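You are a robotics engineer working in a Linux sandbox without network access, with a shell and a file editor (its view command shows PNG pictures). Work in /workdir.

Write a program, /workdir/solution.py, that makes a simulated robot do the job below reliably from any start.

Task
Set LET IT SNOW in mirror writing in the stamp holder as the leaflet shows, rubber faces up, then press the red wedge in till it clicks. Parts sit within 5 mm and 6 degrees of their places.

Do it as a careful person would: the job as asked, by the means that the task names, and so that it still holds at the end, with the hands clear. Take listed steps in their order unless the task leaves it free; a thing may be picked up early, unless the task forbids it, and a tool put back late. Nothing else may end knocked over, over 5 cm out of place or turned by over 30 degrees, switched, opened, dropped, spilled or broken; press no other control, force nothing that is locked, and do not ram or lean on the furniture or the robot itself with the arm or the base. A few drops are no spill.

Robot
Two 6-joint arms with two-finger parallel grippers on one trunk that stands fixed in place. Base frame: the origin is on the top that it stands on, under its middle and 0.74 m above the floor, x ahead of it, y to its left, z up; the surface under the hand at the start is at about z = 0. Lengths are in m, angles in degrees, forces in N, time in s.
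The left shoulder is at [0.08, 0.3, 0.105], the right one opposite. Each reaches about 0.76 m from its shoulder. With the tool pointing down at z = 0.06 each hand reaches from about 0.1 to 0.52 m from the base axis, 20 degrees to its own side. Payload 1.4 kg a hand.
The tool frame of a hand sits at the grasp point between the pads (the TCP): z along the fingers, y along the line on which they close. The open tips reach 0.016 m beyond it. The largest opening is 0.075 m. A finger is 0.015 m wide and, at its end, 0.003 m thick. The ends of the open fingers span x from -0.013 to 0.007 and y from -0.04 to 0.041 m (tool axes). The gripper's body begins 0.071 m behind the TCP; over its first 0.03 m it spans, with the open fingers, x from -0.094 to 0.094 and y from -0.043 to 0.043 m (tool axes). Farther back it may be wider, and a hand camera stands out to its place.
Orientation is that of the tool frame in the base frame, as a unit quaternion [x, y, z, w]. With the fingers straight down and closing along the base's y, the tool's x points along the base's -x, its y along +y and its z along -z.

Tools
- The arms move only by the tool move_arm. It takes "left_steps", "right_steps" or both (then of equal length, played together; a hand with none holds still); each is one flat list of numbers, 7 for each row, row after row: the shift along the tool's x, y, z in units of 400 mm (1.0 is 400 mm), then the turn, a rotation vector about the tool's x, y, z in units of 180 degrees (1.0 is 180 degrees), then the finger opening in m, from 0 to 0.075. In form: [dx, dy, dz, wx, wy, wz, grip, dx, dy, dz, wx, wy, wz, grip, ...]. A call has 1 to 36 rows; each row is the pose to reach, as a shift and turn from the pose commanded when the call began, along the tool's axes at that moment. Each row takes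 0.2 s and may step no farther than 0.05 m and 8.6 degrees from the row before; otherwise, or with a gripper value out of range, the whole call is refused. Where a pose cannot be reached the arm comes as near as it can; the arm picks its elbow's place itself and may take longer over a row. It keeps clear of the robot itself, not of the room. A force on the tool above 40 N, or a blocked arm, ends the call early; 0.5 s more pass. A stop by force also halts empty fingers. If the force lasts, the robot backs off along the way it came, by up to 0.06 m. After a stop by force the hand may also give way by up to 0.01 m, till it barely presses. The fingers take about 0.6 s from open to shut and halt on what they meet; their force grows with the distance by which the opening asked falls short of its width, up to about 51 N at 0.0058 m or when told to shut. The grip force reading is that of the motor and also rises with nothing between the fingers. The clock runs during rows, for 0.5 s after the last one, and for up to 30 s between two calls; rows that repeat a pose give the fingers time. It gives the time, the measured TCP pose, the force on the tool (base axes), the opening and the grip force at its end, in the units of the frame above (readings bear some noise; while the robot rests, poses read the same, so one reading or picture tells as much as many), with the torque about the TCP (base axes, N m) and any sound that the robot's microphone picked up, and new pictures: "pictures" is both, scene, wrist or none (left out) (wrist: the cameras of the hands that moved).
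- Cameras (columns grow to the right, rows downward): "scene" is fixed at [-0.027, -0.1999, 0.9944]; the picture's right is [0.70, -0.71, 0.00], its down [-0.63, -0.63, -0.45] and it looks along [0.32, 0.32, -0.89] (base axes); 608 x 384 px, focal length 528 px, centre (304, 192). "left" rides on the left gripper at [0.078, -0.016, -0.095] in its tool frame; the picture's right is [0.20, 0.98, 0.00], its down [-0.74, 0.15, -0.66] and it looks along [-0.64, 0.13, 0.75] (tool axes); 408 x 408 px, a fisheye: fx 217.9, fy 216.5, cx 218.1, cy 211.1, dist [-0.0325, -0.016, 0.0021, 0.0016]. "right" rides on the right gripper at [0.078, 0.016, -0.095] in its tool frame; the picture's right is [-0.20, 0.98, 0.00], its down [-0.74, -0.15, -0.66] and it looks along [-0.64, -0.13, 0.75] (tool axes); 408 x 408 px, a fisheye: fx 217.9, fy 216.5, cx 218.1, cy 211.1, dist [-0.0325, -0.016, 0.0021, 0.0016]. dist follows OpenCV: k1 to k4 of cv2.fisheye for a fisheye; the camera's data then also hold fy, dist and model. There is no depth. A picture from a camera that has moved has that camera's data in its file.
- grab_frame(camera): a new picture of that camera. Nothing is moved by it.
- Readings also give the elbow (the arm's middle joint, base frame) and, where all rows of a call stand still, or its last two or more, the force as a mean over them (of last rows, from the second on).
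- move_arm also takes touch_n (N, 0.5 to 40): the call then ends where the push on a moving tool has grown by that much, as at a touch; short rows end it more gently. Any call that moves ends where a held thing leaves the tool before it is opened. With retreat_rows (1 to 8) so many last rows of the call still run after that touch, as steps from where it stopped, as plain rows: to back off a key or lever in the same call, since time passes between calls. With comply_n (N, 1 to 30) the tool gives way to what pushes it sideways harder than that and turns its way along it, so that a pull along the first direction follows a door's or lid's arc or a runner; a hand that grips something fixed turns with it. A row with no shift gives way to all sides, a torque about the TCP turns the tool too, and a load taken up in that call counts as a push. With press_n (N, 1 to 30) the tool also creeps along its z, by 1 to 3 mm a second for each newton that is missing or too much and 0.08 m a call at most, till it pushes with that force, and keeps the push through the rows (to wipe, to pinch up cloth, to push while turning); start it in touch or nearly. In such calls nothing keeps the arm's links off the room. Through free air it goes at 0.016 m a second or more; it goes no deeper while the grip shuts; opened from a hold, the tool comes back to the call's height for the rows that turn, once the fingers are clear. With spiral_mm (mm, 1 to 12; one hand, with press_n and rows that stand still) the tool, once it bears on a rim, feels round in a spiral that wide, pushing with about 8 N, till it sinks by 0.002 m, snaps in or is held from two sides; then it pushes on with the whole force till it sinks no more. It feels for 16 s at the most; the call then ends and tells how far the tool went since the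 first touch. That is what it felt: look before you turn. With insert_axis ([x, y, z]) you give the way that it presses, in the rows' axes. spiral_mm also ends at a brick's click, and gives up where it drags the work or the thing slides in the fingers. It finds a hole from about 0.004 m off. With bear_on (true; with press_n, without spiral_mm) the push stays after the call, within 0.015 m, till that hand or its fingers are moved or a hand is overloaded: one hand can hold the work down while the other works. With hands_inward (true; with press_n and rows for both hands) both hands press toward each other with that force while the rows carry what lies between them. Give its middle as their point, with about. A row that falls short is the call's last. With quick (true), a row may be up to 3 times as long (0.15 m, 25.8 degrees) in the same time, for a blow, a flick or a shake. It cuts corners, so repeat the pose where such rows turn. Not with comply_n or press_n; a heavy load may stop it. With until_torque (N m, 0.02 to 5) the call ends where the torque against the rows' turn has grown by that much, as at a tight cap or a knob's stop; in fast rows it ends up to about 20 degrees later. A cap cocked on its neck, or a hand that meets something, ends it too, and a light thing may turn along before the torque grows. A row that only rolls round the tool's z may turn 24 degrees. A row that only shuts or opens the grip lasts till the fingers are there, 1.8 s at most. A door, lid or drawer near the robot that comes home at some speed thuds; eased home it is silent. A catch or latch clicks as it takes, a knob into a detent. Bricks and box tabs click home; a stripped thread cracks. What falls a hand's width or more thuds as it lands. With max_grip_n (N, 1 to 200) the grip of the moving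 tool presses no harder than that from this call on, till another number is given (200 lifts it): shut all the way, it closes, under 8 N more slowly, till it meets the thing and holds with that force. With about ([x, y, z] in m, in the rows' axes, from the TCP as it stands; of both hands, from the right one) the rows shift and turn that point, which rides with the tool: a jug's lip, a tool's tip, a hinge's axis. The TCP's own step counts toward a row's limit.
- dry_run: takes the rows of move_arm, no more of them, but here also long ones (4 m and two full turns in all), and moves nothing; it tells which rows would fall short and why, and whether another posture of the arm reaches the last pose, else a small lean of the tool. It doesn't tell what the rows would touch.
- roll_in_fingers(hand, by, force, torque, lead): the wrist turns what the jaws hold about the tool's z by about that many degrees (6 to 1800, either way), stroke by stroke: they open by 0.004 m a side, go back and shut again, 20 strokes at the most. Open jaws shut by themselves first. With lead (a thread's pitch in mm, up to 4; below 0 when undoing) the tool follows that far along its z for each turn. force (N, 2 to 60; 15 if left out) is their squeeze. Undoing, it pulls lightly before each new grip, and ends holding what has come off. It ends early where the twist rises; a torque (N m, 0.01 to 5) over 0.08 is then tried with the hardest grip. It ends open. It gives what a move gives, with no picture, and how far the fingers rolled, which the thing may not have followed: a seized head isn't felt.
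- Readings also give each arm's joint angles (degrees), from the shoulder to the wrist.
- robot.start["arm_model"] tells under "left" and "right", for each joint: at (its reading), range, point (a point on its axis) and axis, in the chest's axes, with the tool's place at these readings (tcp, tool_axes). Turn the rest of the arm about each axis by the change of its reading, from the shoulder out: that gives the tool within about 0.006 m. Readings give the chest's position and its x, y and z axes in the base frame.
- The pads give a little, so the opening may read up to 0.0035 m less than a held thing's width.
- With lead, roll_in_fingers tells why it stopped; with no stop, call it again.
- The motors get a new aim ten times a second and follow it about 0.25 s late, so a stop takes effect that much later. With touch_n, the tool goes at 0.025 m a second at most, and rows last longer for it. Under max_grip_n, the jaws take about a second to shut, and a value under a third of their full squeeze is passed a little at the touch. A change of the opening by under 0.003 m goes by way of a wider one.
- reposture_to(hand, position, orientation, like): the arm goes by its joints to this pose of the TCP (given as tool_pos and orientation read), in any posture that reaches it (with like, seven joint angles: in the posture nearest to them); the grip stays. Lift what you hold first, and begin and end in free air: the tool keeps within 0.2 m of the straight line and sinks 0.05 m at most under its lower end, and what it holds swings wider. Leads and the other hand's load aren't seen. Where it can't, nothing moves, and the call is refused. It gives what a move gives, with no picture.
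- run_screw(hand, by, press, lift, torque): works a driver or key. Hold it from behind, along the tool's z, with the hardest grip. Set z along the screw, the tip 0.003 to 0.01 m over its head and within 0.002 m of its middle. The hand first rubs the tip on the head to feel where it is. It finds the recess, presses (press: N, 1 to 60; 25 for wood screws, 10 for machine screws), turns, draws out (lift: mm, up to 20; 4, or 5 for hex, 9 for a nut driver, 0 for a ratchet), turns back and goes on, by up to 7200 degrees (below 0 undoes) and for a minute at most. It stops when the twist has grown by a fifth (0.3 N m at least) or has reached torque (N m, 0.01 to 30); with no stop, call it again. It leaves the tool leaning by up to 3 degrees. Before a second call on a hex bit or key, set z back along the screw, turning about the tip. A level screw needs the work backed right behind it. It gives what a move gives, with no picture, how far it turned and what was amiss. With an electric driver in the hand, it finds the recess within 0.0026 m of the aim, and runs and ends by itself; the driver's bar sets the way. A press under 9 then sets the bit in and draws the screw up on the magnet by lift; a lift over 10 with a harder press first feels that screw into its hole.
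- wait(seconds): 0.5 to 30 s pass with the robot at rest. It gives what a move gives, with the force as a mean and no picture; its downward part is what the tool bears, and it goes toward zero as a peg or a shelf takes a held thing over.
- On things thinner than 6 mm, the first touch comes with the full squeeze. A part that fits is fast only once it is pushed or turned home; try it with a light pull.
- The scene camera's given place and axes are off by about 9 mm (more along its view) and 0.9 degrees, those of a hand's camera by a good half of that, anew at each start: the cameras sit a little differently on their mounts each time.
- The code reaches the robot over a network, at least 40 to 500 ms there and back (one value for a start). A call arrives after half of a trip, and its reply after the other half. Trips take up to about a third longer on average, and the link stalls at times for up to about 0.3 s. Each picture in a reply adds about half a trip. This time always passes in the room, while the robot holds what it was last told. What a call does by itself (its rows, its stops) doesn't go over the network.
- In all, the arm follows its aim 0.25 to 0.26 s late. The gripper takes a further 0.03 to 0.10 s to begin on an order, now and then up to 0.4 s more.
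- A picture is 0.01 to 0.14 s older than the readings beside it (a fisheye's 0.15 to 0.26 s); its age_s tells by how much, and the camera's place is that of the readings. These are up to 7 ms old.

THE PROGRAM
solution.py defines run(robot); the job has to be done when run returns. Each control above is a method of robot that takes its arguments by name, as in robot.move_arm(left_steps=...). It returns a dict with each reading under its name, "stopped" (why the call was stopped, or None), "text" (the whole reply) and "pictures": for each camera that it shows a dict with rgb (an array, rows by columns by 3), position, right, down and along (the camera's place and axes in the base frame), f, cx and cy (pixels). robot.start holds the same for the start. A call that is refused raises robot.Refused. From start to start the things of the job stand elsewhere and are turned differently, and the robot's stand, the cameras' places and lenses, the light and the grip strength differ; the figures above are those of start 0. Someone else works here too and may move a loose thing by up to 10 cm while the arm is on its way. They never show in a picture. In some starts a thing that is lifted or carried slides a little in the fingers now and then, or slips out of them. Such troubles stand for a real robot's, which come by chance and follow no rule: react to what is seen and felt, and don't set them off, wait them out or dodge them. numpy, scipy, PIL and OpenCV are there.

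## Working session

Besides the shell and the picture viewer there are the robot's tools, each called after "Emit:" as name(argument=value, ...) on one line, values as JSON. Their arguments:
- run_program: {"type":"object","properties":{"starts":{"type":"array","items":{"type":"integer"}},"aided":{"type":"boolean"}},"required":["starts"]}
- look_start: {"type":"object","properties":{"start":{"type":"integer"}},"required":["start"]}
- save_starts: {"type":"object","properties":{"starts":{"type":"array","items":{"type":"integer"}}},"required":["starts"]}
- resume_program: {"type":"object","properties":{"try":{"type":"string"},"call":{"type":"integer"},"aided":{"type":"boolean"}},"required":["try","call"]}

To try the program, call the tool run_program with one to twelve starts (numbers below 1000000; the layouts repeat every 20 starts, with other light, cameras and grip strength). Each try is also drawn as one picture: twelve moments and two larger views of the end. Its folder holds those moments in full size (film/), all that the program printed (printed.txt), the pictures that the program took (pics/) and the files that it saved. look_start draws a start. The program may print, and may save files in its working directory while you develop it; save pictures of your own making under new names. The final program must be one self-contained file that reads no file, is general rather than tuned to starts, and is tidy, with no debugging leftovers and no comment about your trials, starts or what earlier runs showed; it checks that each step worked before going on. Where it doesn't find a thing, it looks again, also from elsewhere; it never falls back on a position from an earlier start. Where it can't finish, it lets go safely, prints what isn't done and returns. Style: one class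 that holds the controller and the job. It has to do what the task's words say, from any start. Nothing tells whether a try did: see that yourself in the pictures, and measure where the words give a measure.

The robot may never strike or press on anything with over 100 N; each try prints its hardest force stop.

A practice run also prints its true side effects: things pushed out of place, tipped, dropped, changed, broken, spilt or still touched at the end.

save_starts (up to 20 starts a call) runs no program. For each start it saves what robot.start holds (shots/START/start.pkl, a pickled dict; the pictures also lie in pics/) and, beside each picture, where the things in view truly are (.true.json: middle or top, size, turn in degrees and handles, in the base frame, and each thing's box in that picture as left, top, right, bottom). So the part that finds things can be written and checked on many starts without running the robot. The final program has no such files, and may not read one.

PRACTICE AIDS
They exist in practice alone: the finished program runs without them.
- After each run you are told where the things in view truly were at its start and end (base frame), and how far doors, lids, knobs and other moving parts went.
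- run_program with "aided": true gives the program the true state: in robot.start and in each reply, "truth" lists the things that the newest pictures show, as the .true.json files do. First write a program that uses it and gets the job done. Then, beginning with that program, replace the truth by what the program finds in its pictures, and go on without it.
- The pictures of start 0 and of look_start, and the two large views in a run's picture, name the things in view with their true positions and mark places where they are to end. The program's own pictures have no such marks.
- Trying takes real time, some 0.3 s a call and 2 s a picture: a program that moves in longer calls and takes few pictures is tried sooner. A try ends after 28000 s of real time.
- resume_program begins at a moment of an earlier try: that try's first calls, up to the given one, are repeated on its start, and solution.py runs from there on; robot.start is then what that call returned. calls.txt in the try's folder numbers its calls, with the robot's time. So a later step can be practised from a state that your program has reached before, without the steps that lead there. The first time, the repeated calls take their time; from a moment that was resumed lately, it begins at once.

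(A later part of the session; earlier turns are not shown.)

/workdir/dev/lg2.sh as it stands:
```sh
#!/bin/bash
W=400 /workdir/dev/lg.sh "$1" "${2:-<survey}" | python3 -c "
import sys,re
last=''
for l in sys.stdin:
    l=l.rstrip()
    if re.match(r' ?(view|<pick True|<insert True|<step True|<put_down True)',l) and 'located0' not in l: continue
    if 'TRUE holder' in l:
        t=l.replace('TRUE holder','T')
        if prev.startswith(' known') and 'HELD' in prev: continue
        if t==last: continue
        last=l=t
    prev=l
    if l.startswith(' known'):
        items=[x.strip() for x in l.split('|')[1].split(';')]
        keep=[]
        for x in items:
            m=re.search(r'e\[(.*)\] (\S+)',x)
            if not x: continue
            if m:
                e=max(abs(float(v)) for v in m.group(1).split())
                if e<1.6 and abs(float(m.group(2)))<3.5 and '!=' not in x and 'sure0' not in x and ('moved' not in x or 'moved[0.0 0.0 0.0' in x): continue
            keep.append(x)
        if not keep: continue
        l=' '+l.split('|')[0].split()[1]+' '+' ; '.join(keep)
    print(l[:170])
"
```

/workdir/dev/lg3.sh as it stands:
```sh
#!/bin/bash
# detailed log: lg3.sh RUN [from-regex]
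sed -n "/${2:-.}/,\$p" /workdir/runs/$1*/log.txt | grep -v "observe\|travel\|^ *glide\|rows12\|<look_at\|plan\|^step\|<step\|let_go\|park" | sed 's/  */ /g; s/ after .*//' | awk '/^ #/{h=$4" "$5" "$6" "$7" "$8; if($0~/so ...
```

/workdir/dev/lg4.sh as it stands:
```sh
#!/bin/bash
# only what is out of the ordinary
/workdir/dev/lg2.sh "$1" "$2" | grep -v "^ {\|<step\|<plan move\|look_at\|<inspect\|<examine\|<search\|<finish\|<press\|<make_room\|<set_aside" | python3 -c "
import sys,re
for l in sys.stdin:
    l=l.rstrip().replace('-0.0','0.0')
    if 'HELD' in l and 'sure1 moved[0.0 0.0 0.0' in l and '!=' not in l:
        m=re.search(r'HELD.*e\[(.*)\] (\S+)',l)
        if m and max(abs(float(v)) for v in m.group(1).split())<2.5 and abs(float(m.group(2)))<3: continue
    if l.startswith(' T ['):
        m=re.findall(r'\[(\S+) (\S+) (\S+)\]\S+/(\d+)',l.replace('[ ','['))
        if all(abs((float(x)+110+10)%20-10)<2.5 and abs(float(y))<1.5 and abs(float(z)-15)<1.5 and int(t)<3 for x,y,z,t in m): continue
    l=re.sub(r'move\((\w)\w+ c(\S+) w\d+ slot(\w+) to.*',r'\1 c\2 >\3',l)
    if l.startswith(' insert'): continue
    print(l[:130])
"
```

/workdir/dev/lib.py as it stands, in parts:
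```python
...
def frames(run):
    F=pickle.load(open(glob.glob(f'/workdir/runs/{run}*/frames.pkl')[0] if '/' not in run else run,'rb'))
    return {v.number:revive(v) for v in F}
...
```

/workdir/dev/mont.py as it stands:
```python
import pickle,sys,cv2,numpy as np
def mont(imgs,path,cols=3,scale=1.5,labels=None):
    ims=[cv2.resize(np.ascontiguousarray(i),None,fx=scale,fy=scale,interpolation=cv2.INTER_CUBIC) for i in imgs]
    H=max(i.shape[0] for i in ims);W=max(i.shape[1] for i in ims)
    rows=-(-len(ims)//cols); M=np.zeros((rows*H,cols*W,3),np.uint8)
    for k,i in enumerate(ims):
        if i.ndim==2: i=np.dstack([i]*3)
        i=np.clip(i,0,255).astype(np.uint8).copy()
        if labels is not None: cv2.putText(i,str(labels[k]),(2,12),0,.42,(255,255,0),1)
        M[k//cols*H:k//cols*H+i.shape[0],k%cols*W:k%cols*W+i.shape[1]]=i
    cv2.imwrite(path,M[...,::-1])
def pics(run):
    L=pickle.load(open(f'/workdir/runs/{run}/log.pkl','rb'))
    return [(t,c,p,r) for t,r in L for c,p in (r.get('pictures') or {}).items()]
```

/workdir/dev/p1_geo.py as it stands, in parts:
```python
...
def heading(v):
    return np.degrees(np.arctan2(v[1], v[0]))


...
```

Emit:
run_program(starts=[112,106,107,108,110,116], aided=true)

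```text
start 112: the program ran to its end; ended at 1105 s after 436 calls; force stops 0; side effects: none; picture: runs/033_start112/film.png
truly, at the start (base frame, m): stamp holder middle [0.26, 0.17, 0.021], turned -90.0 degrees; letter w stamp middle [0.429, 0.276, 0.024], turned -84.0 degrees; letter o stamp middle [0.273, 0.414, 0.024], turned 77.0 degrees; letter n stamp middle [0.44, 0.18, 0.024], turned -126.0 degrees; letter s stamp middle [0.437, -0.068, 0.024], turned 172.0 degrees; snowflake stamp middle [0.386, 0.343, 0.024], turned 117.0 degrees; letter t stamp middle [0.362, -0.107, 0.024], turned 17.0 degrees; letter i stamp middle [0.182, 0.138, 0.024], turned 149.0 degrees; snowflake stamp middle [0.379, 0.029, 0.024], turned -147.0 degrees; letter t stamp middle [0.194, 0.196, 0.024], turned -154.0 degrees; letter e stamp middle [0.359, -0.02, 0.024], turned 22.0 degrees; letter l stamp middle [0.267, 0.368, 0.024], turned -39.0 degrees; locking wedge middle [0.133, -0.05, 0.008], turned 14.0 degrees; letter h stamp middle [0.415, 0.38, 0.024], turned -90.0 degrees; letter a stamp middle [0.345, 0.17, 0.024], turned -90.0 degrees; blue project board middle [0.32, 0.17, 0.009], turned -90.0 degrees
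truly, at the end (base frame, m): stamp holder middle [0.26, 0.17, 0.021], turned -90.0 degrees; letter w stamp middle [0.26, 0.28, 0.036], turned -90.0 degrees; letter o stamp middle [0.26, 0.26, 0.036], turned -90.0 degrees; letter n stamp middle [0.26, 0.24, 0.036], turned -90.0 degrees; letter s stamp middle [0.26, 0.22, 0.036], turned 90.0 degrees; snowflake stamp middle [0.26, 0.2, 0.036], turned 90.0 degrees; letter t stamp middle [0.26, 0.12, 0.036], turned -90.0 degrees; letter i stamp middle [0.26, 0.16, 0.036], turned 90.0 degrees; snowflake stamp middle [0.26, 0.14, 0.036], turned 90.0 degrees; letter t stamp middle [0.26, 0.18, 0.036], turned -90.0 degrees; letter e stamp middle [0.26, 0.1, 0.036], turned -90.0 degrees; letter l stamp middle [0.26, 0.08, 0.036], turned -90.0 degrees; locking wedge middle [0.26, 0.058, 0.037], turned 90.0 degrees; letter h stamp middle [0.415, 0.38, 0.024], turned -90.0 degrees; blue project board middle [0.32, 0.17, 0.009], turned -90.0 degrees; letter a stamp middle [0.345, 0.17, 0.024], turned -90.0 degrees
Done: the line is set and the wedge has clicked.
t 1104.5 calls 436 pics 99 cpu 189

start 106: the program ran to its end; ended at 1938 s after 755 calls; force stops 0; side effects: none; picture: runs/033_start106/film.png
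truly, at the start (base frame, m): stamp holder middle [0.213, 0.039, 0.021], turned -72.0 degrees; letter w stamp middle [0.384, -0.005, 0.024], turned -40.0 degrees; letter o stamp middle [0.36, 0.272, 0.024], turned 103.0 degrees; letter n stamp middle [0.402, 0.175, 0.024], turned 161.0 degrees; letter s stamp middle [0.213, -0.154, 0.024], turned -22.0 degrees; snowflake stamp middle [0.43, 0.28, 0.024], turned -14.0 degrees; letter t stamp middle [0.4, -0.115, 0.024], turned -169.0 degrees; letter i stamp middle [0.162, -0.188, 0.024], turned 7.0 degrees; snowflake stamp middle [0.453, 0.031, 0.024], turned 123.0 degrees; letter t stamp middle [0.324, -0.229, 0.024], turned -47.0 degrees; letter e stamp middle [0.435, 0.136, 0.024], turned -89.0 degrees; letter l stamp middle [0.426, -0.183, 0.024], turned -72.0 degrees; locking wedge middle [0.312, -0.127, 0.025], turned -113.0 degrees; letter h stamp middle [0.415, 0.235, 0.024], turned -92.0 degrees; letter a stamp middle [0.339, 0.027, 0.024], turned -92.0 degrees; blue project board middle [0.314, 0.028, 0.009], turned -92.0 degrees
truly, at the end (base frame, m): stamp holder middle [0.213, 0.039, 0.021], turned -72.0 degrees; letter w stamp middle [0.179, 0.143, 0.036], turned -72.0 degrees; letter o stamp middle [0.185, 0.124, 0.036], turned 108.0 degrees; letter n stamp middle [0.191, 0.105, 0.036], turned 108.0 degrees; letter s stamp middle [0.197, 0.086, 0.036], turned -72.0 degrees; snowflake stamp middle [0.222, 0.01, 0.036], turned -72.0 degrees; letter t stamp middle [0.21, 0.049, 0.036], turned -72.0 degrees; letter i stamp middle [0.216, 0.029, 0.036], turned 108.0 degrees; snowflake stamp middle [0.204, 0.067, 0.036], turned 108.0 degrees; letter t stamp middle [0.229, -0.008, 0.036], turned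 -72.0 degrees; letter e stamp middle [0.235, -0.028, 0.036], turned -72.0 degrees; letter l stamp middle [0.241, -0.047, 0.036], turned -72.0 degrees; locking wedge middle [0.248, -0.067, 0.037], turned 108.0 degrees; letter h stamp middle [0.415, 0.235, 0.024], turned -92.0 degrees
Done: the line is set and the wedge has clicked.
t 1938.1 calls 755 pics 153 cpu 408

start 107: the program ran to its end; ended at 1160 s after 481 calls; force stops 0; side effects: none; picture: runs/033_start107/film.png
truly, at the start (base frame, m): stamp holder middle [0.256, 0.3, 0.021], turned -71.0 degrees; letter w stamp middle [0.414, 0.205, 0.024], turned 83.0 degrees; letter o stamp middle [0.194, 0.068, 0.01], turned -71.0 degrees; letter n stamp middle [0.488, 0.278, 0.024], turned 130.0 degrees; letter s stamp middle [0.489, -0.111, 0.024], turned -76.0 degrees; snowflake stamp middle [0.493, 0.138, 0.024], turned 100.0 degrees; letter t stamp middle [0.373, -0.099, 0.024], turned 160.0 degrees; letter i stamp middle [0.312, -0.007, 0.024], turned 63.0 degrees; snowflake stamp middle [0.419, 0.118, 0.024], turned 56.0 degrees; letter t stamp middle [0.366, 0.1, 0.024], turned 19.0 degrees; letter e stamp middle [0.465, 0.424, 0.024], turned 149.0 degrees; letter l stamp middle [0.262, -0.014, 0.024], turned -99.0 degrees; locking wedge middle [0.207, -0.159, 0.016], turned -21.0 degrees; letter h stamp middle [0.465, 0.38, 0.024], turned -90.0 degrees; letter a stamp middle [0.395, 0.17, 0.024], turned -90.0 degrees; blue project board middle [0.37, 0.17, 0.009], turned -90.0 degrees
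truly, at the end (base frame, m): stamp holder middle [0.256, 0.3, 0.021], turned -71.0 degrees; letter w stamp middle [0.221, 0.404, 0.036], turned -71.0 degrees; letter o stamp middle [0.227, 0.385, 0.036], turned -71.0 degrees; letter n stamp middle [0.234, 0.366, 0.036], turned 109.0 degrees; letter s stamp middle [0.24, 0.347, 0.036], turned -71.0 degrees; snowflake stamp middle [0.266, 0.272, 0.036], turned 109.0 degrees; letter t stamp middle [0.272, 0.253, 0.036], turned -71.0 degrees; letter i stamp middle [0.259, 0.291, 0.036], turned 109.0 degrees; snowflake stamp middle [0.247, 0.329, 0.036], turned 109.0 degrees; letter t stamp middle [0.252, 0.309, 0.036], turned -71.0 degrees; letter e stamp middle [0.279, 0.234, 0.036], turned -71.0 degrees; letter l stamp middle [0.285, 0.215, 0.036], turned -71.0 degrees; locking wedge middle [0.292, 0.194, 0.037], turned 108.0 degrees; letter h stamp middle [0.465, 0.38, 0.024], turned -90.0 degrees; blue project board middle [0.37, 0.17, 0.009], turned -90.0 degrees; letter a stamp middle [0.395, 0.17, 0.024], turned -90.0 degrees
Done: the line is set and the wedge has clicked.
t 1159.5 calls 481 pics 104 cpu 156

start 108: the program ran to its end; ended at 1211 s after 495 calls; force stops 0; side effects: none; picture: runs/033_start108/film.png
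truly, at the start (base frame, m): stamp holder middle [0.247, 0.143, 0.021], turned 77.0 degrees; letter w stamp middle [0.48, 0.016, 0.024], turned -178.0 degrees; letter o stamp middle [0.456, 0.187, 0.024], turned -72.0 degrees; letter n stamp middle [0.41, -0.111, 0.024], turned -158.0 degrees; letter s stamp middle [0.19, -0.06, 0.01], turned 110.0 degrees; snowflake stamp middle [0.435, 0.101, 0.024], turned 83.0 degrees; letter t stamp middle [0.542, -0.229, 0.015], turned 146.0 degrees; letter i stamp middle [0.413, 0.147, 0.024], turned 39.0 degrees; snowflake stamp middle [0.354, 0.252, 0.024], turned -107.0 degrees; letter t stamp middle [0.338, -0.038, 0.024], turned -152.0 degrees; letter e stamp middle [0.426, 0.352, 0.024], turned 113.0 degrees; letter l stamp middle [0.297, -0.217, 0.024], turned 8.0 degrees; locking wedge middle [0.497, -0.067, 0.025], turned 57.0 degrees; letter h stamp middle [0.465, 0.28, 0.024], turned -90.0 degrees; letter a stamp middle [0.395, 0.07, 0.024], turned -90.0 degrees; blue project board middle [0.37, 0.07, 0.009], turned -90.0 degrees
truly, at the end (base frame, m): stamp holder middle [0.247, 0.143, 0.021], turned 77.0 degrees; letter w stamp middle [0.223, 0.036, 0.036], turned 77.0 degrees; letter o stamp middle [0.227, 0.055, 0.036], turned -103.0 degrees; letter n stamp middle [0.231, 0.075, 0.036], turned -103.0 degrees; letter s stamp middle [0.236, 0.094, 0.036], turned 77.0 degrees; snowflake stamp middle [0.254, 0.172, 0.036], turned -103.0 degrees; letter t stamp middle [0.258, 0.192, 0.036], turned 77.0 degrees; letter i stamp middle [0.249, 0.153, 0.036], turned 77.0 degrees; snowflake stamp middle [0.24, 0.114, 0.036], turned -103.0 degrees; letter t stamp middle [0.245, 0.133, 0.036], turned 77.0 degrees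; letter e stamp middle [0.262, 0.211, 0.036], turned 77.0 degrees; letter l stamp middle [0.267, 0.231, 0.036], turned 77.0 degrees; locking wedge middle [0.272, 0.252, 0.037], turned 78.0 degrees; letter h stamp middle [0.465, 0.28, 0.024], turned -90.0 degrees; blue project board middle [0.37, 0.07, 0.009], turned -90.0 degrees; letter a stamp middle [0.395, 0.07, 0.024], turned -90.0 degrees
Done: the line is set and the wedge has clicked.
t 1211.0 calls 495 pics 96 cpu 150

start 110: the program ran to its end; ended at 812 s after 325 calls; force stops 0; side effects: none; picture: runs/033_start110/film.png
truly, at the start (base frame, m): stamp holder middle [0.21, 0.02, 0.021], turned -90.0 degrees; letter w stamp middle [0.416, -0.255, 0.024], turned 41.0 degrees; letter o stamp middle [0.365, 0.063, 0.024], turned -47.0 degrees; letter n stamp middle [0.253, -0.247, 0.024], turned -17.0 degrees; letter s stamp middle [0.341, 0.021, 0.024], turned 74.0 degrees; snowflake stamp middle [0.364, 0.269, 0.024], turned 13.0 degrees; letter t stamp middle [0.402, 0.137, 0.024], turned 10.0 degrees; letter i stamp middle [0.125, -0.079, 0.024], turned -121.0 degrees; snowflake stamp middle [0.327, 0.294, 0.024], turned 87.0 degrees; letter t stamp middle [0.278, -0.066, 0.024], turned 66.0 degrees; letter e stamp middle [0.319, -0.099, 0.024], turned 82.0 degrees; letter l stamp middle [0.136, -0.157, 0.024], turned 122.0 degrees; locking wedge middle [0.126, 0.037, 0.025], turned 123.0 degrees; letter h stamp middle [0.365, 0.23, 0.024], turned -90.0 degrees; greeting stamp leaflet middle [0.537, 0.02, 0.133], turned -90.0 degrees; letter a stamp middle [0.295, 0.02, 0.024], turned -90.0 degrees
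truly, at the end (base frame, m): stamp holder middle [0.21, 0.02, 0.021], turned -90.0 degrees; letter w stamp middle [0.21, 0.13, 0.036], turned -90.0 degrees; letter o stamp middle [0.21, 0.11, 0.036], turned -90.0 degrees; letter n stamp middle [0.21, 0.09, 0.036], turned 90.0 degrees; letter s stamp middle [0.21, 0.07, 0.036], turned 90.0 degrees; snowflake stamp middle [0.21, 0.05, 0.036], turned -90.0 degrees; letter t stamp middle [0.21, -0.03, 0.036], turned -90.0 degrees; letter i stamp middle [0.21, 0.01, 0.036], turned -90.0 degrees; snowflake stamp middle [0.21, -0.01, 0.036], turned -90.0 degrees; letter t stamp middle [0.21, 0.03, 0.036], turned -90.0 degrees; letter e stamp middle [0.21, -0.05, 0.036], turned -90.0 degrees; letter l stamp middle [0.21, -0.07, 0.036], turned -90.0 degrees; locking wedge middle [0.21, -0.092, 0.037], turned 90.0 degrees; letter h stamp middle [0.365, 0.23, 0.024], turned -90.0 degrees
Done: the line is set and the wedge has clicked.
t 811.5 calls 325 pics 73 cpu 84

start 116: the program ran to its end; ended at 957 s after 376 calls; force stops 0; side effects: none; picture: runs/033_start116/film.png
truly, at the start (base frame, m): stamp holder middle [0.198, 0.124, 0.02], turned 59.0 degrees; letter w stamp middle [0.293, -0.092, 0.024], turned 157.0 degrees; letter o stamp middle [0.403, 0.389, 0.024], turned -127.0 degrees; letter n stamp middle [0.385, -0.078, 0.024], turned 96.0 degrees; letter s stamp middle [0.557, -0.123, 0.015], turned -101.0 degrees; snowflake stamp middle [0.388, 0.077, 0.024], turned 46.0 degrees; letter t stamp middle [0.404, 0.012, 0.024], turned 20.0 degrees; letter i stamp middle [0.45, -0.167, 0.024], turned 124.0 degrees; snowflake stamp middle [0.312, 0.287, 0.024], turned -86.0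 degrees; letter t stamp middle [0.344, -0.143, 0.024], turned -173.0 degrees; letter e stamp middle [0.416, 0.174, 0.024], turned 18.0 degrees; letter l stamp middle [0.461, -0.077, 0.024], turned 180.0 degrees; locking wedge middle [0.291, -0.141, 0.025], turned 7.0 degrees; letter h stamp middle [0.408, 0.324, 0.024], turned -89.0 degrees; letter a stamp middle [0.341, 0.113, 0.024], turned -89.0 degrees; blue project board middle [0.316, 0.112, 0.009], turned -89.0 degrees
truly, at the end (base frame, m): stamp holder middle [0.197, 0.124, 0.02], turned 59.0 degrees; letter w stamp middle [0.14, 0.03, 0.033], turned 59.0 degrees; letter o stamp middle [0.151, 0.047, 0.034], turned 59.0 degrees; letter n stamp middle [0.161, 0.064, 0.034], turned 59.0 degrees; letter s stamp middle [0.171, 0.081, 0.034], turned -121.0 degrees; snowflake stamp middle [0.181, 0.098, 0.034], turned -121.0 degrees; letter t stamp middle [0.191, 0.116, 0.035], turned 59.0 degrees; letter i stamp middle [0.202, 0.133, 0.035], turned -121.0 degrees; snowflake stamp middle [0.212, 0.15, 0.035], turned 59.0 degrees; letter t stamp middle [0.223, 0.167, 0.036], turned 59.0 degrees; letter e stamp middle [0.233, 0.184, 0.036], turned 59.0 degrees; letter l stamp middle [0.243, 0.201, 0.036], turned 59.0 degrees; locking wedge middle [0.255, 0.219, 0.038], turned -121.0 degrees; letter h stamp middle [0.408, 0.323, 0.024], turned -89.0 degrees; letter a stamp middle [0.341, 0.113, 0.024], turned -89.0 degrees; blue project board middle [0.316, 0.112, 0.009], turned -89.0 degrees
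Done: the line is set and the wedge has clicked.
t 957.0 calls 376 pics 82 cpu 84
```

```bash
cd /workdir/dev; cp ../solution.py sol_033.py; ./lg4.sh 033_start106 | head -150
```

```text
<survey None 32.0s
 pick W@[30.7 71.1 24. ]/51/up1.00 l c1.30 >0
 ONHWA*SITTLw?? None!=E e[ 0.1 1.9 -3. ] 0.9 tilt0
 pick O@[-245. 39.4 24. ]/14/up1.00 l c1.23 >1
 ONHA*SITTLw?W* O e[0.4 1.8 0. ] 0.5 tilt0 ; * e[0.8 2.2 0. ] -1.3 tilt0
 pick N@[-150.3 84.1 24. ]/73/up1.00 l c1.23 >2
 NHA*SITTLw?W*O * e[0.8 2. 0. ] 0.0 tilt0
 pick S@[184.9 -95.6 24. ]/70/up1.00 l c1.31 >3
 #90 t207.6 l rows15 F[-1. 0. -0.] w13.9 g0 stopped in row 15 (left hand): the held thing left the tool; the commanded pose is now
 <travel False 0.1s
 <insert False 0.1s
 set_aside left
 HA*ITTLw?W*ON HELD sure0 moved[0.0 0.0 0.0 0.0 0.0 0.0] S notruth
 search [ -53.7 -118.3 96.6] <function StampSetter.step.<lo
 examine None@[ 3.9 -101.7 36. ]/20/up0.00
 HA*ITTLw?W*ON W e[-2.1 1.2 0. ] 1.5 tilt0 ; O e[-2.1 1.4 -0. ] 3.7 tilt0 ; N e[-1.7 1.4 0. ] 0.5 tilt0
 HA*ITTLw?W*ON holder e[-1.6 0.2 0. ] 0.0 tilt0
 pick S@[ 0. -98. 38.5]/18/up0.47 l c3.03 >None
 HA*ITTLw?W*ONS W e[-1.8 1. -0. ] -0.1 tilt0 ; O e[-1.7 1.2 -0. ] -0.5 tilt0
 put_down left [-40. -20. 24.] 0.006
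 pick S@[-38.7 -20.7 24. ]/121/up1.00 l c1.15 >3
 HA*ITTLw?W*ONS W e[-1.6 0.8 -0. ] -1.7 tilt0 ; O e[-1.5 0.8 -0. ] -3.9 tilt0
 HA*ITTLw?W*ONS O e[-1.1 1.1 -0. ] 3.7 tilt0
 pick *@[ -7.1 139. 24. ]/35/up1.00 l c1.44 >4
 pick T@[140.3 90.2 24. ]/-77/up1.00 r c1.46 >5
 pick I@[ 219.8 -145.5 24. ]/98/up1.00 r c1.43 >6
 <pick False 1.5s
 search [ 215.8 -147.4 96.4] <function StampSetter.step.<lo
 examine None@[ 201.1 -181.4 12. ]/152/up0.00
 pick I@[ 200.4 -181.8 12. ]/150/up0.00 l c4.11 >None
 put_down left [ 200. -120.5 24. ] 0.006
 search [ 201.4 -118.7 24. ] <function StampSetter.step.<lo
 examine None@[ 201. -168. 15.]/-1/up1.00
 pick None@[ 201.3 -167.8 15. ]/179/up-1.00 r c4.67 >None
 view55 call#245 located0 surprise -0.7 0.4 0.3 0.1 0.5 -0.1
 HATLw?W*ONS*T? None!=I e[-1.6 -1.8 -0. ] 0.6 tilt180
 <pick False 0.9s
 pick None@[ 201.4 -168.9 15. ]/-179/up-1.00 l c5.01 >None
 HATLw?W*ONS*T? None!=I e[-1.8 -1.4 -0. ] 0.9 tilt180
 <pick False 1.7s
 pick None@[ 201.2 -168.5 15. ]/-179/up-1.00 r c5.05 >None
 HATLw?W*ONS*T? None!=I e[-1.6 -0.9 0. ] 0.3 tilt180
 put_down right [ 200. -120. 24.] 0.006
 HATLw?W*ONS*T HELD sure1 moved[0.0 0.0 0.0 0.0 0.0 0.0] None!=I e[-0.9 -0.5 -1. ] 0.1 tilt179
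 HATLw?W*ONS*T? None!=I e[-0.6 -0.4 0. ] 0.0 tilt180
 examine None@[ 200.6 -119.5 24. ]/90/up-1.00
 pick None@[ 200.8 -119.7 24.3]/90/up1.00 r c1.00 >None
 <pick False 1.7s
 search [ 200.8 -119.7 24.3] <function StampSetter.step.<lo
 examine None@[ 260.7 -120.2 24. ]/90/up1.00
 examine None@[-112. 119. 21.]/4/up0.00
 HATLwW*ONS*T? * e[0.8 2.2 0. ] 0.2 tilt0
 pick None@[ 260.3 -120.3 24.1]/-90/up-1.00 r c4.41 >None
 HATLwW*ONS*T?E None!=I e[-1.2 -1.3 -0. ] -0.4 tilt180
 put_down right [ 200. -120. 19.] 0.006
 HATLwW*ONS*TE HELD sure1 moved[0.0 0.0 0.0 0.0 0.0 0.0] None!=I e[-0.8 -0.7 -1.4] 2.7 tilt100
 search [ 199.9 -121.1 19. ] <function StampSetter.step.<lo
 examine None@[ 202.3 -119.3 24. ]/43/up1.00
 search [256.7 18.2 24. ] <function StampSetter.step.<lo
 pick None@[ 206.2 -116.1 18.9]/69/up0.00 l c1.86 >None
 HALwW*ONS*TE?T None!=I e[-1.1 -1.3 -0. ] 36.3 tilt90
 put_down left [ 200. -120. 24.] 0.006
 HALwW*ONS*TET HELD sure1 moved[0.0 0.0 0.0 0.0 0.0 0.0] None!=I e[-0.8 -1.5 -0.7] -0.3 tilt1
 HALwW*ONS*TETI holder e[-2.1 0. 0. ] -0.2 tilt0
 pick I@[ 201.9 -116.6 24. ]/91/up1.00 l c1.28 >6
 pick *@[-255.1 109.4 24. ]/78/up1.00 l c1.34 >7
 HALwW*ONS*TETI * e[1. 1.9 0. ] 0.1 tilt0
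 HALwWONS*TETI* S e[-1.2 1.1 -0. ] 3.9 tilt0
 pick T@[256.7 22.6 24. ]/46/up1.00 r c1.75 >8
 HALwWONS*TETI* L e[ 1.1 -1.6 -0. ] -0.3 tilt0
 pick E@[-110.9 118.1 24. ]/2/up1.00 l c1.27 >9
 pick L@[208.1 117.7 24. ]/20/up1.00 r c1.41 >10
 inspect_line
 HAwWONS*TI*TEL W e[-1.8 1.2 -0. ] -0.2 tilt0 ; O e[-1.7 1.2 -0. ] 1.0 tilt0 ; S e[-1.4 1. -0. ] 3.6 tilt0 ; holder e[-1.7 0.1 0. 
 HAwWONS*TI*TEL W e[-1.8 1. -0. ] -0.3 tilt0 ; O e[-1.7 1.1 -0. ] -1.0 tilt0 ; S e[-1.6 1. -0. ] 3.0 tilt0 ; T e[-1.7 1.1 -0. ] 0.
 HAwWONS*TI*TEL N e[-2.1 0.7 0. ] 0.0 tilt0 ; S e[-1.8 0.9 -0. ] -0.3 tilt0 ; * e[-1.6 0.3 -0. ] -0.3 tilt0 ; T e[-1.7 0.8 -0. ] -
 examine wedge@[154.6 3.2 25. ]/157/up1.00
 pick wedge@[154.9 3.1 25. ]/158/up1.00 r c1.22 >11
 HAWONS*TI*TELw wedge e[-0.3 2.3 -1. ] 0.1 tilt0
 lock wedge@[ 95. -61.4 37. ]/20/up1.00
 press wedge@[ 95. -61.4 37. ]/20/up1.00
 HAWONS*TI*TELw S e[-2. 1. 0.] -0.4 tilt0 ; * e[-1.7 0.5 -0. ] 0.4 tilt0 ; T e[-1.9 1.2 0. ] -0.1 tilt0
 <lock None 0.5s
 lock wedge@[ 94.1 -63.7 37. ]/19/up1.00
 press wedge@[ 94.1 -63.7 37. ]/19/up1.00
 HAWONS*TI*TELw S e[-2.1 1. 0. ] -1.5 tilt0 ; * e[-1.9 0.5 -0. ] -0.1 tilt0 ; T e[-1.9 1.1 -0. ] 0.4 tilt0 ; I e[-1.6 0.7 -0. ] -0
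 <lock None 0.4s
 lock wedge@[ 94.1 -65.1 37. ]/20/up1.00
 press wedge@[ 94.1 -65.1 37. ]/20/up1.00
 HAWONS*TI*TELw S e[-2.1 1.1 -0. ] -1.1 tilt0 ; * e[-2. 0.4 -0. ] 0.5 tilt0 ; T e[-1.9 0.9 -0. ] 1.3 tilt0 ; I e[-1.6 0.7 -0. ] -0
 <lock None 0.5s
 pick wedge@[ 93.9 -65.4 37. ]/-161/up-1.00 r c5.51 >None
 HAWONS*TI*TELw wedge e[ 0.3 -2. -0. ] -1.8 tilt0
 put_down right [ 160. -120. 17.] 0.0035
 HAWONS*TI*TEL holder e[-1.8 0.1 0. ] -0.1 tilt0 ; HELD sure1 moved[0.0 0.0 0.0 0.0 0.0 0.0] wedge e[-0.6 -0.5 -0.4] 17.4 tilt90
 HAWONS*TI*TEL holder e[-2.1 -0.1 0. ] 0.0 tilt0
 inspect_line
 HAWONS*TI*TEL W e[-1.9 1.3 -0. ] -0.3 tilt0 ; O e[-1.8 1.1 -0. ] -4.1 tilt0 ; S e[-1.6 0.9 -0. ] 1.3 tilt0 ; holder e[-1.8 0.1 0.
 HAWONS*TI*TEL W e[-1.9 0.9 -0. ] -0.3 tilt0 ; O e[-1.7 1.1 -0. ] -1.7 tilt0
 HAWONS*TI*TEL N e[-2. 0.8 0. ] -0.5 tilt0 ; S e[-1.8 1. -0. ] 0.3 tilt0 ; * e[-1.7 0.4 -0. ] -0.1 tilt0 ; E e[-1.6 0.1 -0. ] -0.2
 search [ 160.6 -119.7 17. ] <function StampSetter.step.<lo
 HAWONS*TI*TELw I e[-1.6 0.5 0. ] -0.4 tilt0
 pick L@[ 81. -68.8 36. ]/21/up1.00 l c1.03 >10
 inspect_line
 HAWONS*TI*TEL O e[-1.3 1.2 -0. ] -3.5 tilt0
 search [ 76.1 -70.1 36. ] <function StampSetter.step.<lo
 examine wedge@[ 160.7 -118.8 17. ]/-30/up0.00
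 pick wedge@[ 160.6 -118.5 16.9]/-163/up0.00 r c3.54 >None
 HAWONS*TI*TELw wedge e[-0.9 0.1 0. ] -73.9 tilt90
 put_down right [ 160. -120.5 25. ] 0.006
 examine wedge@[ 157.3 -123.4 25. ]/-90/up1.00
 pick wedge@[ 157.1 -124.4 25. ]/92/up1.00 l c1.14 >11
 HAWONS*TI*TELw * e[-1.6 0.5 -0. ] 0.1 tilt0 ; wedge e[-1.7 -0. 0. ] -0.5 tilt0
 lock wedge@[ 96. -63.1 37. ]/18/up1.00
 press wedge@[ 96. -63.1 37. ]/18/up1.00
 HAWONS*TI*TELw S e[-2.2 1. -0. ] 0.7 tilt0 ; * e[-1.8 0.5 -0. ] 0.7 tilt0 ; I e[-1.6 0.9 -0. ] -0.5 tilt0 ; E e[-1.8 -0.4 -0. ] 0
 <lock None 0.6s
finish
 inspect_line
 HAWONS*TI*TELw W e[-1.9 1.5 -0. ] -0.3 tilt0 ; O e[-1.7 1.2 -0. ] -0.9 tilt0 ; holder e[-1.6 0.2 0. ] -0.2 tilt0
 HAWONS*TI*TELw W e[-1.9 0.9 -0. ] -0.2 tilt0 ; O e[-1.7 1.1 -0. ] -0.5 tilt0 ; wedge e[-2.1 -0.2 0. ] -1.7 tilt0
 HAWONS*TI*TELw N e[-2.1 0.9 0. ] -0.6 tilt0 ; S e[-1.9 1. -0. ] 0.8 tilt0 ; * e[-1.7 0.5 -0. ] -0.4 tilt0 ; wedge e[-2. 0.1 0. ] 
```

```bash
cd /workdir/dev; ./lg3.sh 033_start106 "^ pick wedge@.154" | head -120
```

```text
 pick wedge@[154.9 3.1 25. ]/158/up1.00 move(right c1.22 w24 slot11 to[ 97. -63.])
 view112 call#523 located1 surprise 1.2 0.1 0.6 0.2 -0.6 0.3
 known HAWONS*TI*TELw | E e[-1.5 -0. 0. ] -0.0 tilt0 ; L e[-0.9 -0.6 -0. ] -1.4 tilt0 ; holder e[-0.4 0.2 0. ] -0.0 tilt0
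 TRUE holder [ -7.5 -101.3 21. ] 20.0 E[70.5 0.2 15. ]-0/0 L[90.4 0.1 15. ]-0/0
   g -4.7 -2.3 2.8 0.3 rows3 F[-2. -1. -1.] w35.6
   g -4.3 -2.4 4.2 0.3 rows4 F[-0. 0. 1.] w35.6
   g -1.4 0.6 -1.0 0.4 rows4 F[-0. 0. 1.] w35.6
   g -1.1 0.4 2.9 0.4 rows4 F[-0. -1. 0.] w35.6
   g 0.0 0.0 -1.6 0.4 rows4 F[-0. -1. 0.] w35.6
   g 1.2 -0.9 0.9 0.3 rows4 F[0. 0. 1.] w35.6
   g 0.4 0.0 1.6 0.4 rows5 F[0. 0. 0.] w35.6
 <pick True 0.4s 
 insert right 11
 view113 call#534 located1 surprise -0.2 2.0 -0.5 -0.1 -0.1 -1.5
 known HAWONS*TI*TEL | HELD sure1 moved[-0.0 -0.0 0.0 -0.0 0.0 0.0] wedge e[-0.9 0.3 -1. ] -1.4 tilt1
 TRUE holder [ -7.5 -101.3 21. ] 20.0 E[70.5 0.2 15. ]-0/0 L[90.4 0.1 15. ]-0/0
   g -2.9 -2.3 2.0 0.0 rows13 F[0. 0. 0.] w23.1
   g -2.5 -3.2 4.7 0.1 rows3 F[-0. 0. 1.] w23.1
   g -2.5 0.6 0.5 0.3 rows3 F[-0. 0. 1.] w23.1
   g -1.6 -1.0 1.4 0.1 rows3 F[-0. 0. 0.] w23.1
   g -1.7 1.3 -0.9 0.2 rows3 F[-0. 0. 0.] w23.1
   g -0.8 -0.4 2.1 0.1 rows3 F[0. 0. 1.] w23.1
 view114 call#541 located1 surprise -0.1 0.0 -0.9 0.2 0.0 0.1
 known HAWONS*TI*TEL | HELD sure1 moved[-0.0 0.0 0.0 0.0 0.0 -0.0] wedge e[-0.5 0.1 -1.3] -0.6 tilt1
 TRUE holder [ -7.5 -101.3 21. ] 20.0 L[90.4 0.1 15. ]-0/0 wedge[109.4 0.2 38. ]-179/1
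   g -0.3 0.5 1.1 0.1 rows6 F[-1. 0. 1.] w23.1
   g -0.6 0.6 0.9 0.2 rows1 F[0. 0. 0.] w23.1
   g -1.3 0.4 1.4 0.1 rows2 F[ 0. -0. 1.]
 view115 call#547 located1 surprise 0.6 -2.6 0.4 -0.3 -0.4 0.2
 known HAWONS*TI*TELw | T e[-0.9 0.8 -0. ] 0.9 tilt0 ; I e[-0.9 0.6 0. ] -0.3 tilt0 ; T e[-1. 0. -0.] -0.9 tilt0 ; E e[-1.2 0. -0. ] -0.5 tilt0 ; wedg
 TRUE holder [ -7.5 -101.3 21. ] 20.0 L[90.4 0.1 15. ]-0/0 wedge[109.4 0.2 17. ]180/0
 <insert True 1.6s 
 lock wedge@[ 95. -61.4 37. ]/20/up1.00
 press wedge@[ 95. -61.4 37. ]/20/up1.00
 view116 call#549 located1 surprise 1.9 0.7 0.4 -0.2 -0.1 1.0
 known HAWONS*TI*TELw | S e[-2. 1. 0.] -0.4 tilt0 ; * e[-1.7 0.5 -0. ] 0.4 tilt0 ; T e[-1.9 1.2 0. ] -0.1 tilt0 ; I e[-1.5 0.7 0. ] -0.5 tilt0 ; * e[-
 TRUE holder [ -7.5 -101.3 21. ] 20.0 L[90.4 0.1 15. ]-0/0 wedge[109.4 0.2 17. ]180/0
   g -4.3 -1.6 2.1 0.5 rows2 F[-1. -2. -1.] w0.0
   g -3.1 -2.9 4.0 0.2 rows4 F[-2. -0. 2.] w0.0
   g -1.6 1.0 0.8 0.5 rows4 F[-2. -0. 2.] w0.0
   g -0.1 -0.5 3.4 0.3 rows4 F[ 0. -1. 1.]
   g -1.8 1.2 -0.9 0.4 rows4 F[ 0. -1. 1.]
   g 0.3 -0.5 2.2 0.2 rows4 F[0. 1. 0.] w0.0
   g 0.5 -0.6 2.9 0.3 rows2 F[-0. 0. 1.] w0.0
   g 0.7 -1.1 4.1 0.2 rows1 F[1. 1. 7.] w0.0
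   g 0.7 -1.3 6.7 0.1 rows1 F[ 1. 1. 14.]
   g 0.5 -2.0 8.9 0.3 rows1 F[ 3. 1. 19.]
   g 1.8 -3.5 9.9 0.1 rows1 F[ 3. 0. 25.]
   g -3.4 0.6 -1.7 0.9 rows4 F[-0. 0. -1.] w0.0
 <press True 0.5s 
 <lock None 0.5s 
 lock wedge@[ 94.1 -63.7 37. ]/19/up1.00
 press wedge@[ 94.1 -63.7 37. ]/19/up1.00
 view117 call#564 located1 surprise -0.2 -0.7 0.9 -0.2 0.2 -0.1
 known HAWONS*TI*TELw | S e[-2.1 1. 0. ] -1.5 tilt0 ; * e[-1.9 0.5 -0. ] -0.1 tilt0 ; T e[-1.9 1.1 -0. ] 0.4 tilt0 ; I e[-1.6 0.7 -0. ] -0.6 tilt0 ; *
 TRUE holder [ -7.5 -101.3 21. ] 20.0 L[90.4 0.1 15. ]-0/0 wedge[108.5 0.5 16. ]180/0
   g -4.8 -2.3 2.3 0.5 rows2 F[ 1. 1. -1.]
   g -3.7 -2.9 4.8 0.4 rows4 F[1. 0. 1.] w0.0
   g -1.3 0.9 0.3 0.4 rows4 F[1. 0. 1.] w0.0
   g 0.1 0.2 3.4 0.2 rows4 F[-0. 0. 0.] w0.0
   g -0.9 1.6 -0.3 0.4 rows4 F[-0. 0. 0.] w0.0
   g 0.6 0.5 1.8 0.1 rows4 F[0. 0. 1.] w0.0
   g 0.5 0.6 2.8 0.2 rows2 F[ 0. -1. 0.]
   g 0.7 -0.1 4.0 0.1 rows1 F[2. 2. 8.] w0.0
   g 0.6 -0.9 5.8 0.2 rows1 F[ 2. 1. 19.]
   g 1.0 -1.5 8.0 0.4 rows1 F[ 3. 1. 23.]
   g -2.8 1.1 -2.2 0.8 rows3 F[ 1. -1. -1.]
 <press True 0.4s 
 <lock None 0.4s 
 lock wedge@[ 94.1 -65.1 37. ]/20/up1.00
 press wedge@[ 94.1 -65.1 37. ]/20/up1.00
 view118 call#578 located1 surprise 0.2 -0.8 0.7 -0.1 0.0 -0.1
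 known HAWONS*TI*TELw | S e[-2.1 1.1 -0. ] -1.1 tilt0 ; * e[-2. 0.4 -0. ] 0.5 tilt0 ; T e[-1.9 0.9 -0. ] 1.3 tilt0 ; I e[-1.6 0.7 -0. ] -0.8 tilt0 ; *
 TRUE holder [ -7.5 -101.3 21. ] 20.0 L[90.4 0.1 15. ]-0/0 wedge[108.5 0.5 16. ]180/0
   g -4.8 -2.0 2.9 0.6 rows2 F[0. 1. 0.] w0.0
   g -2.8 -3.2 5.1 0.3 rows4 F[-1. -0. 1.] w0.0
   g -1.7 1.3 0.7 0.5 rows4 F[-1. -0. 1.] w0.0
   g -0.1 -0.0 3.7 0.3 rows4 F[-0. 0. 1.] w0.0
   g -1.0 0.9 -0.5 0.5 rows4 F[-0. 0. 1.] w0.0
   g -0.3 0.1 2.4 0.2 rows4 F[-0. -0. 0.] w0.0
   g -0.3 -0.2 2.4 0.2 rows2 F[ 0. -1. 2.]
   g -0.2 -0.3 3.9 0.3 rows1 F[ 2. 1. 11.]
   g 0.0 -0.5 6.1 0.3 rows1 F[ 3. -0. 15.]
   g 0.3 -1.2 7.9 0.5 rows1 F[ 3. 1. 22.]
   g 0.8 -2.0 10.1 0.3 rows1 F[ 3. 0. 24.]
   g -2.7 0.8 -1.4 0.7 rows4 F[-1. -0. -1.] w0.0
 <press True 0.5s 
 <lock None 0.5s 
 pick wedge@[ 93.9 -65.4 37. ]/-161/up-1.00 move(right c5.51 w24 slotNone to[ 160. -120.])
 view119 call#593 located1 surprise -1.3 0.4 0.2 0.4 0.9 0.4
 known HAWONS*TI*TELw | wedge e[ 0.3 -2. -0. ] -1.8 tilt0 ; holder e[-1. 0.5 0. ] -0.2 tilt0
 TRUE holder [ -7.5 -101.3 21. ] 20.0 L[90.4 0.1 15. ]-0/0 wedge[108.5 0.5 16. ]180/0
   g -2.9 -2.6 2.0 -0.1 rows3 F[1. 1. 0.] w31.0
   g -2.9 -2.9 3.7 -0.1 rows3 F[0. 0. 0.] w31.0
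   g -1.2 1.4 1.7 0.4 rows3 F[0. 0. 0.] w31.0
   g 0.2 0.1 1.8 -0.1 rows4 F[-1. 0. 1.] w31.0
   g 0.3 0.1 2.0 -0.1 rows5 F[-0. -0. 1.] w31.0
 <pick True 0.4s 
 put_down right [ 160. -120. 17.] 0.0035
 view120 call#602 located1 surprise 0.3 -0.6 -0.1 0.0 -0.5 -0.3
 known HAWONS*TI*TEL | HELD sure1 moved[-0.0 0.0 0.0 0.0 0.0 -0.0] wedge e[-0.6 -0.5 -0.4] 17.4 tilt90
 TRUE holder [ -7.5 -101.3 21. ] 20.0 E[71.5 -0.1 15. ]-1/0 L[94.9 0.7 15. ]-0/0
   g -3.3 -2.7 2.1 0.2 rows14 F[-1. -0. -0.] w23.1
   g -3.4 -3.1 3.7 0.2 rows4 F[ 0. -0. 0.]
   g -0.4 1.3 -0.2 0.2 rows4 F[ 0. -0. 0.]
   g -0.0 0.3 2.4 0.1 rows4 F[0. 0. 1.] w23.1
   g 0.5 2.1 -0.4 0.2 rows4 F[0. 0. 1.] w23.1
   g 0.6 1.3 0.6 0.0 rows4 F[0. 0. 1.] w23.1
   g 0.6 0.4 0.6 0.0 rows3 F[ 0. -0. 0.]
 view121 call#612 located1 surprise 0.5 -1.2 1.4 -0.1 -0.2 0.0
 known HAWONS*TI*TEL | E e[-1.1 0.3 0. ] -0.6 tilt0 ; holder e[-2.1 -0.1 0. ] -0.0 tilt0
 TRUE holder [ -7.5 -101.3 21. ] 20.0 E[71.5 -0.1 15. ]-1/0 L[94.9 0.7 15. ]-0/0
 <put_down True 3.0s 
 inspect_line
 look_at [ -89.5 -130.4 41. ] 0.15
 view122 call#615 located1 surprise 1.4 1.3 -0.1 0.2 -0.2 0.7
 known HAWONS*TI*TEL | W e[-1.9 1.3 -0. ] -0.3 tilt0 ; O e[-1.8 1.1 -0. ] -4.1 tilt0 ; N e[-1.5 0.6 -0. ] -0.2 tilt0 ; S e[-1.6 0.9 -0. ] 1.3 tilt0 ; 
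 TRUE holder [ -7.5 -101.3 21. ] 20.0 E[71.5 -0.1 15. ]-1/0 L[94.9 0.7 15. ]-0/0
 look_at [ -9.2 -101.3 41. ] 0.15
 view123 call#617 located1 surprise 0.9 -0.1 -0.1 0.0 -0.0 0.0
```

```bash
cd /workdir/runs; for d in 026* 027* 03[23]*; do [ -f $d/log.txt ] && { echo "== $d"; awk '/TRUE holder/{t=$0} /^ *press /{p=1; print "  before:", substr(t,index(t,"L["))} /sound.*snap/{print "  SNAP",$5,$6,$7,$8}' $d/log.txt | head -8 | cut -c1-120; }; done; grep -n "def slot_pose" -A8 ../dev/p7_plan.py
```

```text
== 026_start5
  before: L[90.  0. 15.]1/0 wedge[111.   0.  17.]180/0
  SNAP F[ 3. 1. 11.]
== 027_start0
== 027_start1
  before: L[90.  -0.6 15. ]-0/0 wedge[111.    0.1  17. ]180/0
  SNAP F[0. 0. 6.] w0.0
== 032_start0
  before: L[91.5  1.4 12. ]0/7 wedge[113.3   1.7  13. ]179/7
  SNAP F[ 2. 2. 11.]
== 032_start12
  before: L[90. -0. 15.]0/0 wedge[112.  -0.  16.]0/180
  before: L[90. -0. 15.]0/0 wedge[112.  -0.  16.]0/180
  before: L[90. -0. 15.]0/0 wedge[112.  -0.  16.]0/180
  before: L[90. -0. 15.]0/0 wedge[112.  -0.  16.]0/180
  before: L[90. -0. 15.]0/0 wedge[112.  -0.  16.]0/180
  before: L[90. -0. 15.]0/0 wedge[112.  -0.  16.]0/180
  before: L[90. -0. 15.]0/0 wedge[112.  -0.  16.]0/180
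  before: L[90. -0. 15.]0/0 wedge[112.  -0.  16.]0/180
== 032_start14
  before: L[90.  0. 15.]0/0 wedge[111.  -0.  17.]0/0
  SNAP F[0. 0. 1.] w0.0
== 032_start3
  before: L[89.4 -0.5 15. ]-0/0 wedge[111.8  -0.6  17. ]-179/0
  SNAP F[ 1. -1. 7.]
== 032_start4
  before: L[90.3 -0.9 15. ]0/0 wedge[111.5  -0.6  17. ]0/0
  SNAP F[1. 1. 7.] w0.0
== 032_start9
  before: L[90.1  0.1 17. ]-1/1 wedge[111.5  -0.6  19. ]180/1
  SNAP F[-0. -1. 4.] w0.0
== 033_start106
  before: L[90.4  0.1 15. ]-0/0 wedge[109.4   0.2  17. ]180/0
  before: L[90.4  0.1 15. ]-0/0 wedge[109.4   0.2  17. ]180/0
  before: L[90.4  0.1 15. ]-0/0 wedge[108.5   0.5  16. ]180/0
  before: L[90.4  0.1 15. ]-0/0 wedge[111.6   0.5  17. ]180/0
  SNAP F[ 0. -0. 4.]
== 033_start107
  before: L[89.8 -0.3 15. ]-0/0 wedge[111.6  -1.4  17. ]179/0
  SNAP F[ 0. -0. 7.]
== 033_start108
  SNAP F[-0. 2. 2.] w23.0
== 033_start110
  before: L[90. -0. 15.]0/0 wedge[112.  -0.  17.]180/0
  SNAP F[ 1. -0. 5.]
== 033_start112
  before: L[90. -0. 15.]0/0 wedge[111.  -0.  17.]180/0
  SNAP F[ 2. 0. 11.]
== 033_start116
  before: L[90.2 -0.6 16. ]0/2 wedge[112.2  -0.3  19. ]180/2
  SNAP F[-0. -0. 4.] w0.0
14:def slot_pose(n):
15-    """The n-th place of the line in the holder's frame."""
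16-    x, _, z = half_size(ORDER[n])
17-    return pose(None, (INNER_END - x if ORDER[n] == WEDGE else -INNER_END + (2 * n + 1) * x, 0, z))
18-
19-
20-def twins(part):
21-    """The poses in which the part looks just the same."""
22-    return [part.T, part.T @ HALF_TURN] if part.kind == WEDGE or part.kind in [*SAME_UPSIDE_DOWN] else [part.T]
```

```bash
cd /workdir/dev; ./lg3.sh 033_start106 "^ pick I@. 219" | grep -v "^   g \|TRUE" | head -64 | cut -c1-170; cat > h2.py <<'E'
from lib import *
F=frames('033_start106')
for n in range(44,72):
    v=F[n]; t=[(np.round(T[:3,3]*1e3),round(heading(T[:,0])),tilt) for k,T,tilt in v.truth if k=='I']; print(n,t)
E
python3 h2.py
```

```text
 pick I@[ 219.8 -145.5 24. ]/98/up1.00 move(right c1.43 w24 slot6 to[ 2. -97.])
 view43 call#191 located1 surprise 0.8 -0.9 0.2 -0.3 0.2 -0.9
 known HAITLw?W*ONS*T | I e[-1.3 -1.3 0. ] -1.2 tilt0
 <pick False 1.5s 
 search [ 215.8 -147.4 96.4] <function StampSetter.step.<lo
 look_at [ 215.8 -147.4 20. ] 0.2
 view44 call#200 located1 surprise -1.6 -0.3 1.4 -0.1 0.2 -0.3
 known HATLw?W*ONS*T | 
 <search None 3.8s 
 examine None@[ 201.1 -181.4 12. ]/152/up0.00
 look_at [ 201.1 -181.4 12. ] 0.17 [-311.6 -577.5 -754.6]
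 view45 call#203 located1 surprise -0.2 -2.5 -0.5 -0.1 0.5 1.0
 known HATLw?W*ONS*T | 
 look_at [ 201.1 -181.4 12. ] 0.17 [ 311.6 577.5 -754.6]
 view46 call#205 located1 surprise 0.3 1.3 0.3 0.3 0.3 -0.8
 known HATLw?W*ONS*T | 
 <examine None 4.8s 
 pick I@[ 200.4 -181.8 12. ]/150/up0.00 move(left c4.11 w20 slotNone to[ 200. -121.])
 view47 call#209 located1 surprise 1.4 -1.1 -0.3 0.4 -0.2 -0.0
 known HATLw?W*ONS*TI | I e[-1.4 -0.7 0. ] 0.2 tilt90
 <pick True 1.2s 
 put_down left [ 200. -120.5 24. ] 0.006
 view48 call#221 located1 surprise 0.8 -0.6 0.8 0.1 0.4 -0.8
 known HATLw?W*ONS*T | HELD sure1 moved[0.0 -0.0 0.0 0.0 -0.0 0.0] I e[-1.3 -1.5 0.2] -0.1 tilt11
 view49 call#227 located1 surprise -2.7 0.2 1.8 -0.1 1.0 0.0
 known HATLw?W*ONS*T | holder e[-1.3 0. 0. ] -0.2 tilt0
 <put_down True 3.2s 
 search [ 201.4 -118.7 24. ] <function StampSetter.step.<lo
 look_at [ 201.4 -118.7 20. ] 0.2
 view50 call#230 located1 surprise 1.4 -2.1 -1.9 -1.2 -0.6 -0.1
 known HATLw?W*ONS*T | holder e[-1.2 -0.3 0. ] 0.0 tilt0
 <search None 4.0s 
 examine None@[ 201. -168. 15.]/-1/up1.00
 look_at [ 201. -168. 15.] 0.17 [ -10.6 -656.1 -754.6]
 view51 call#232 located1 surprise 1.5 -1.9 0.5 -1.0 -0.5 -0.6
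 known HATLw?W*ONS*T | 
 look_at [ 201. -168. 15.] 0.17 [ 10.6 656.1 -754.6]
 view52 call#236 located1 surprise 0.3 -0.1 -0.0 0.1 0.1 0.0
 known HATLw?W*ONS*T | 
 look_at [ 201. -168. 15.] 0.17 [-656.1 10.6 -754.6]
 view53 call#238 located1 surprise -1.2 0.1 0.4 0.3 -0.2 0.8
 known HATLw?W*ONS*T | 
 look_at [ 201. -168. 15.] 0.17 [ 656.1 -10.6 -754.6]
 view54 call#241 located1 surprise 0.6 -2.6 0.5 -0.1 -0.1 -0.3
 known HATLw?W*ONS*T | 
 <examine None 9.7s 
 pick None@[ 201.3 -167.8 15. ]/179/up-1.00 move(right c4.67 w20 slotNone to[ 260. -120.])
 view55 call#245 located0 surprise -0.7 0.4 0.3 0.1 0.5 -0.1
 known HATLw?W*ONS*T? | None!=I e[-1.6 -1.8 -0. ] 0.6 tilt180
 <pick False 0.9s 
 pick None@[ 201.4 -168.9 15. ]/-179/up-1.00 move(left c5.01 w20 slotNone to[ 260. -120.])
 view56 call#255 located1 surprise -1.5 0.3 -1.5 0.4 0.9 -0.8
 known HATLw?W*ONS*T? | None!=I e[-1.8 -1.4 -0. ] 0.9 tilt180 ; holder e[-1.3 -0.3 0. ] 0.1 tilt0
 <pick False 1.7s 
 pick None@[ 201.2 -168.5 15. ]/-179/up-1.00 move(right c5.05 w24 slotNone to[ 200. -120.])
 view57 call#263 located1 surprise -0.4 -0.6 -0.5 -0.1 0.1 0.4
 known HATLw?W*ONS*T? | None!=I e[-1.6 -0.9 0. ] 0.3 tilt180
 <pick True 1.9s 
 put_down right [ 200. -120. 24.] 0.006
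 view58 call#272 located1 surprise 0.6 0.5 -0.4 0.1 -0.0 -0.9
 known HATLw?W*ONS*T | HELD sure1 moved[-0.0 0.0 0.0 -0.0 0.0 -0.0] None!=I e[-0.9 -0.5 -1. ] 0.1 tilt179
 view59 call#280 located1 surprise 1.9 -1.8 0.5 -0.3 -0.5 0.2
 known HATLw?W*ONS*T? | None!=I e[-0.6 -0.4 0. ] -0.0 tilt180
 <put_down True 3.8s 
44 [(array([ 201., -183.,   12.]), 151, 90)]
45 [(array([ 201., -183.,   12.]), 151, 90)]
46 [(array([ 201., -183.,   12.]), 151, 90)]
47 [(array([ 201., -183.,   12.]), 151, 90)]
48 [(array([ 200., -118.,   83.]), 1, 11)]
49 [(array([ 203., -167.,   15.]), 0, 180)]
50 [(array([ 203., -167.,   15.]), 0, 180)]
51 [(array([ 203., -167.,   15.]), 0, 180)]
52 [(array([ 203., -167.,   15.]), 0, 180)]
53 [(array([ 203., -167.,   15.]), 0, 180)]
54 [(array([ 203., -167.,   15.]), 0, 180)]
55 [(array([ 203., -167.,   15.]), 0, 180)]
56 [(array([ 203., -167.,   15.]), 0, 180)]
57 [(array([ 203., -167.,   15.]), 0, 180)]
58 [(array([ 198., -123.,   82.]), -89, 179)]
59 [(array([ 201., -119.,   24.]), -90, 180)]
60 [(array([ 201., -119.,   24.]), -90, 180)]
61 [(array([ 201., -119.,   24.]), -90, 180)]
62 [(array([ 201., -119.,   24.]), -90, 180)]
63 [(array([ 201., -119.,   24.]), -90, 180)]
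64 [(array([ 261., -119.,   24.]), -90, 180)]
65 [(array([ 261., -119.,   24.]), -90, 180)]
66 [(array([ 261., -119.,   24.]), -90, 180)]
67 [(array([ 261., -119.,   24.]), -90, 180)]
68 [(array([ 261., -119.,   24.]), -90, 180)]
69 [(array([ 261., -119.,   24.]), -90, 180)]
70 [(array([ 261., -119.,   24.]), -90, 180)]
71 [(array([ 261., -119.,   24.]), -90, 180)]
```

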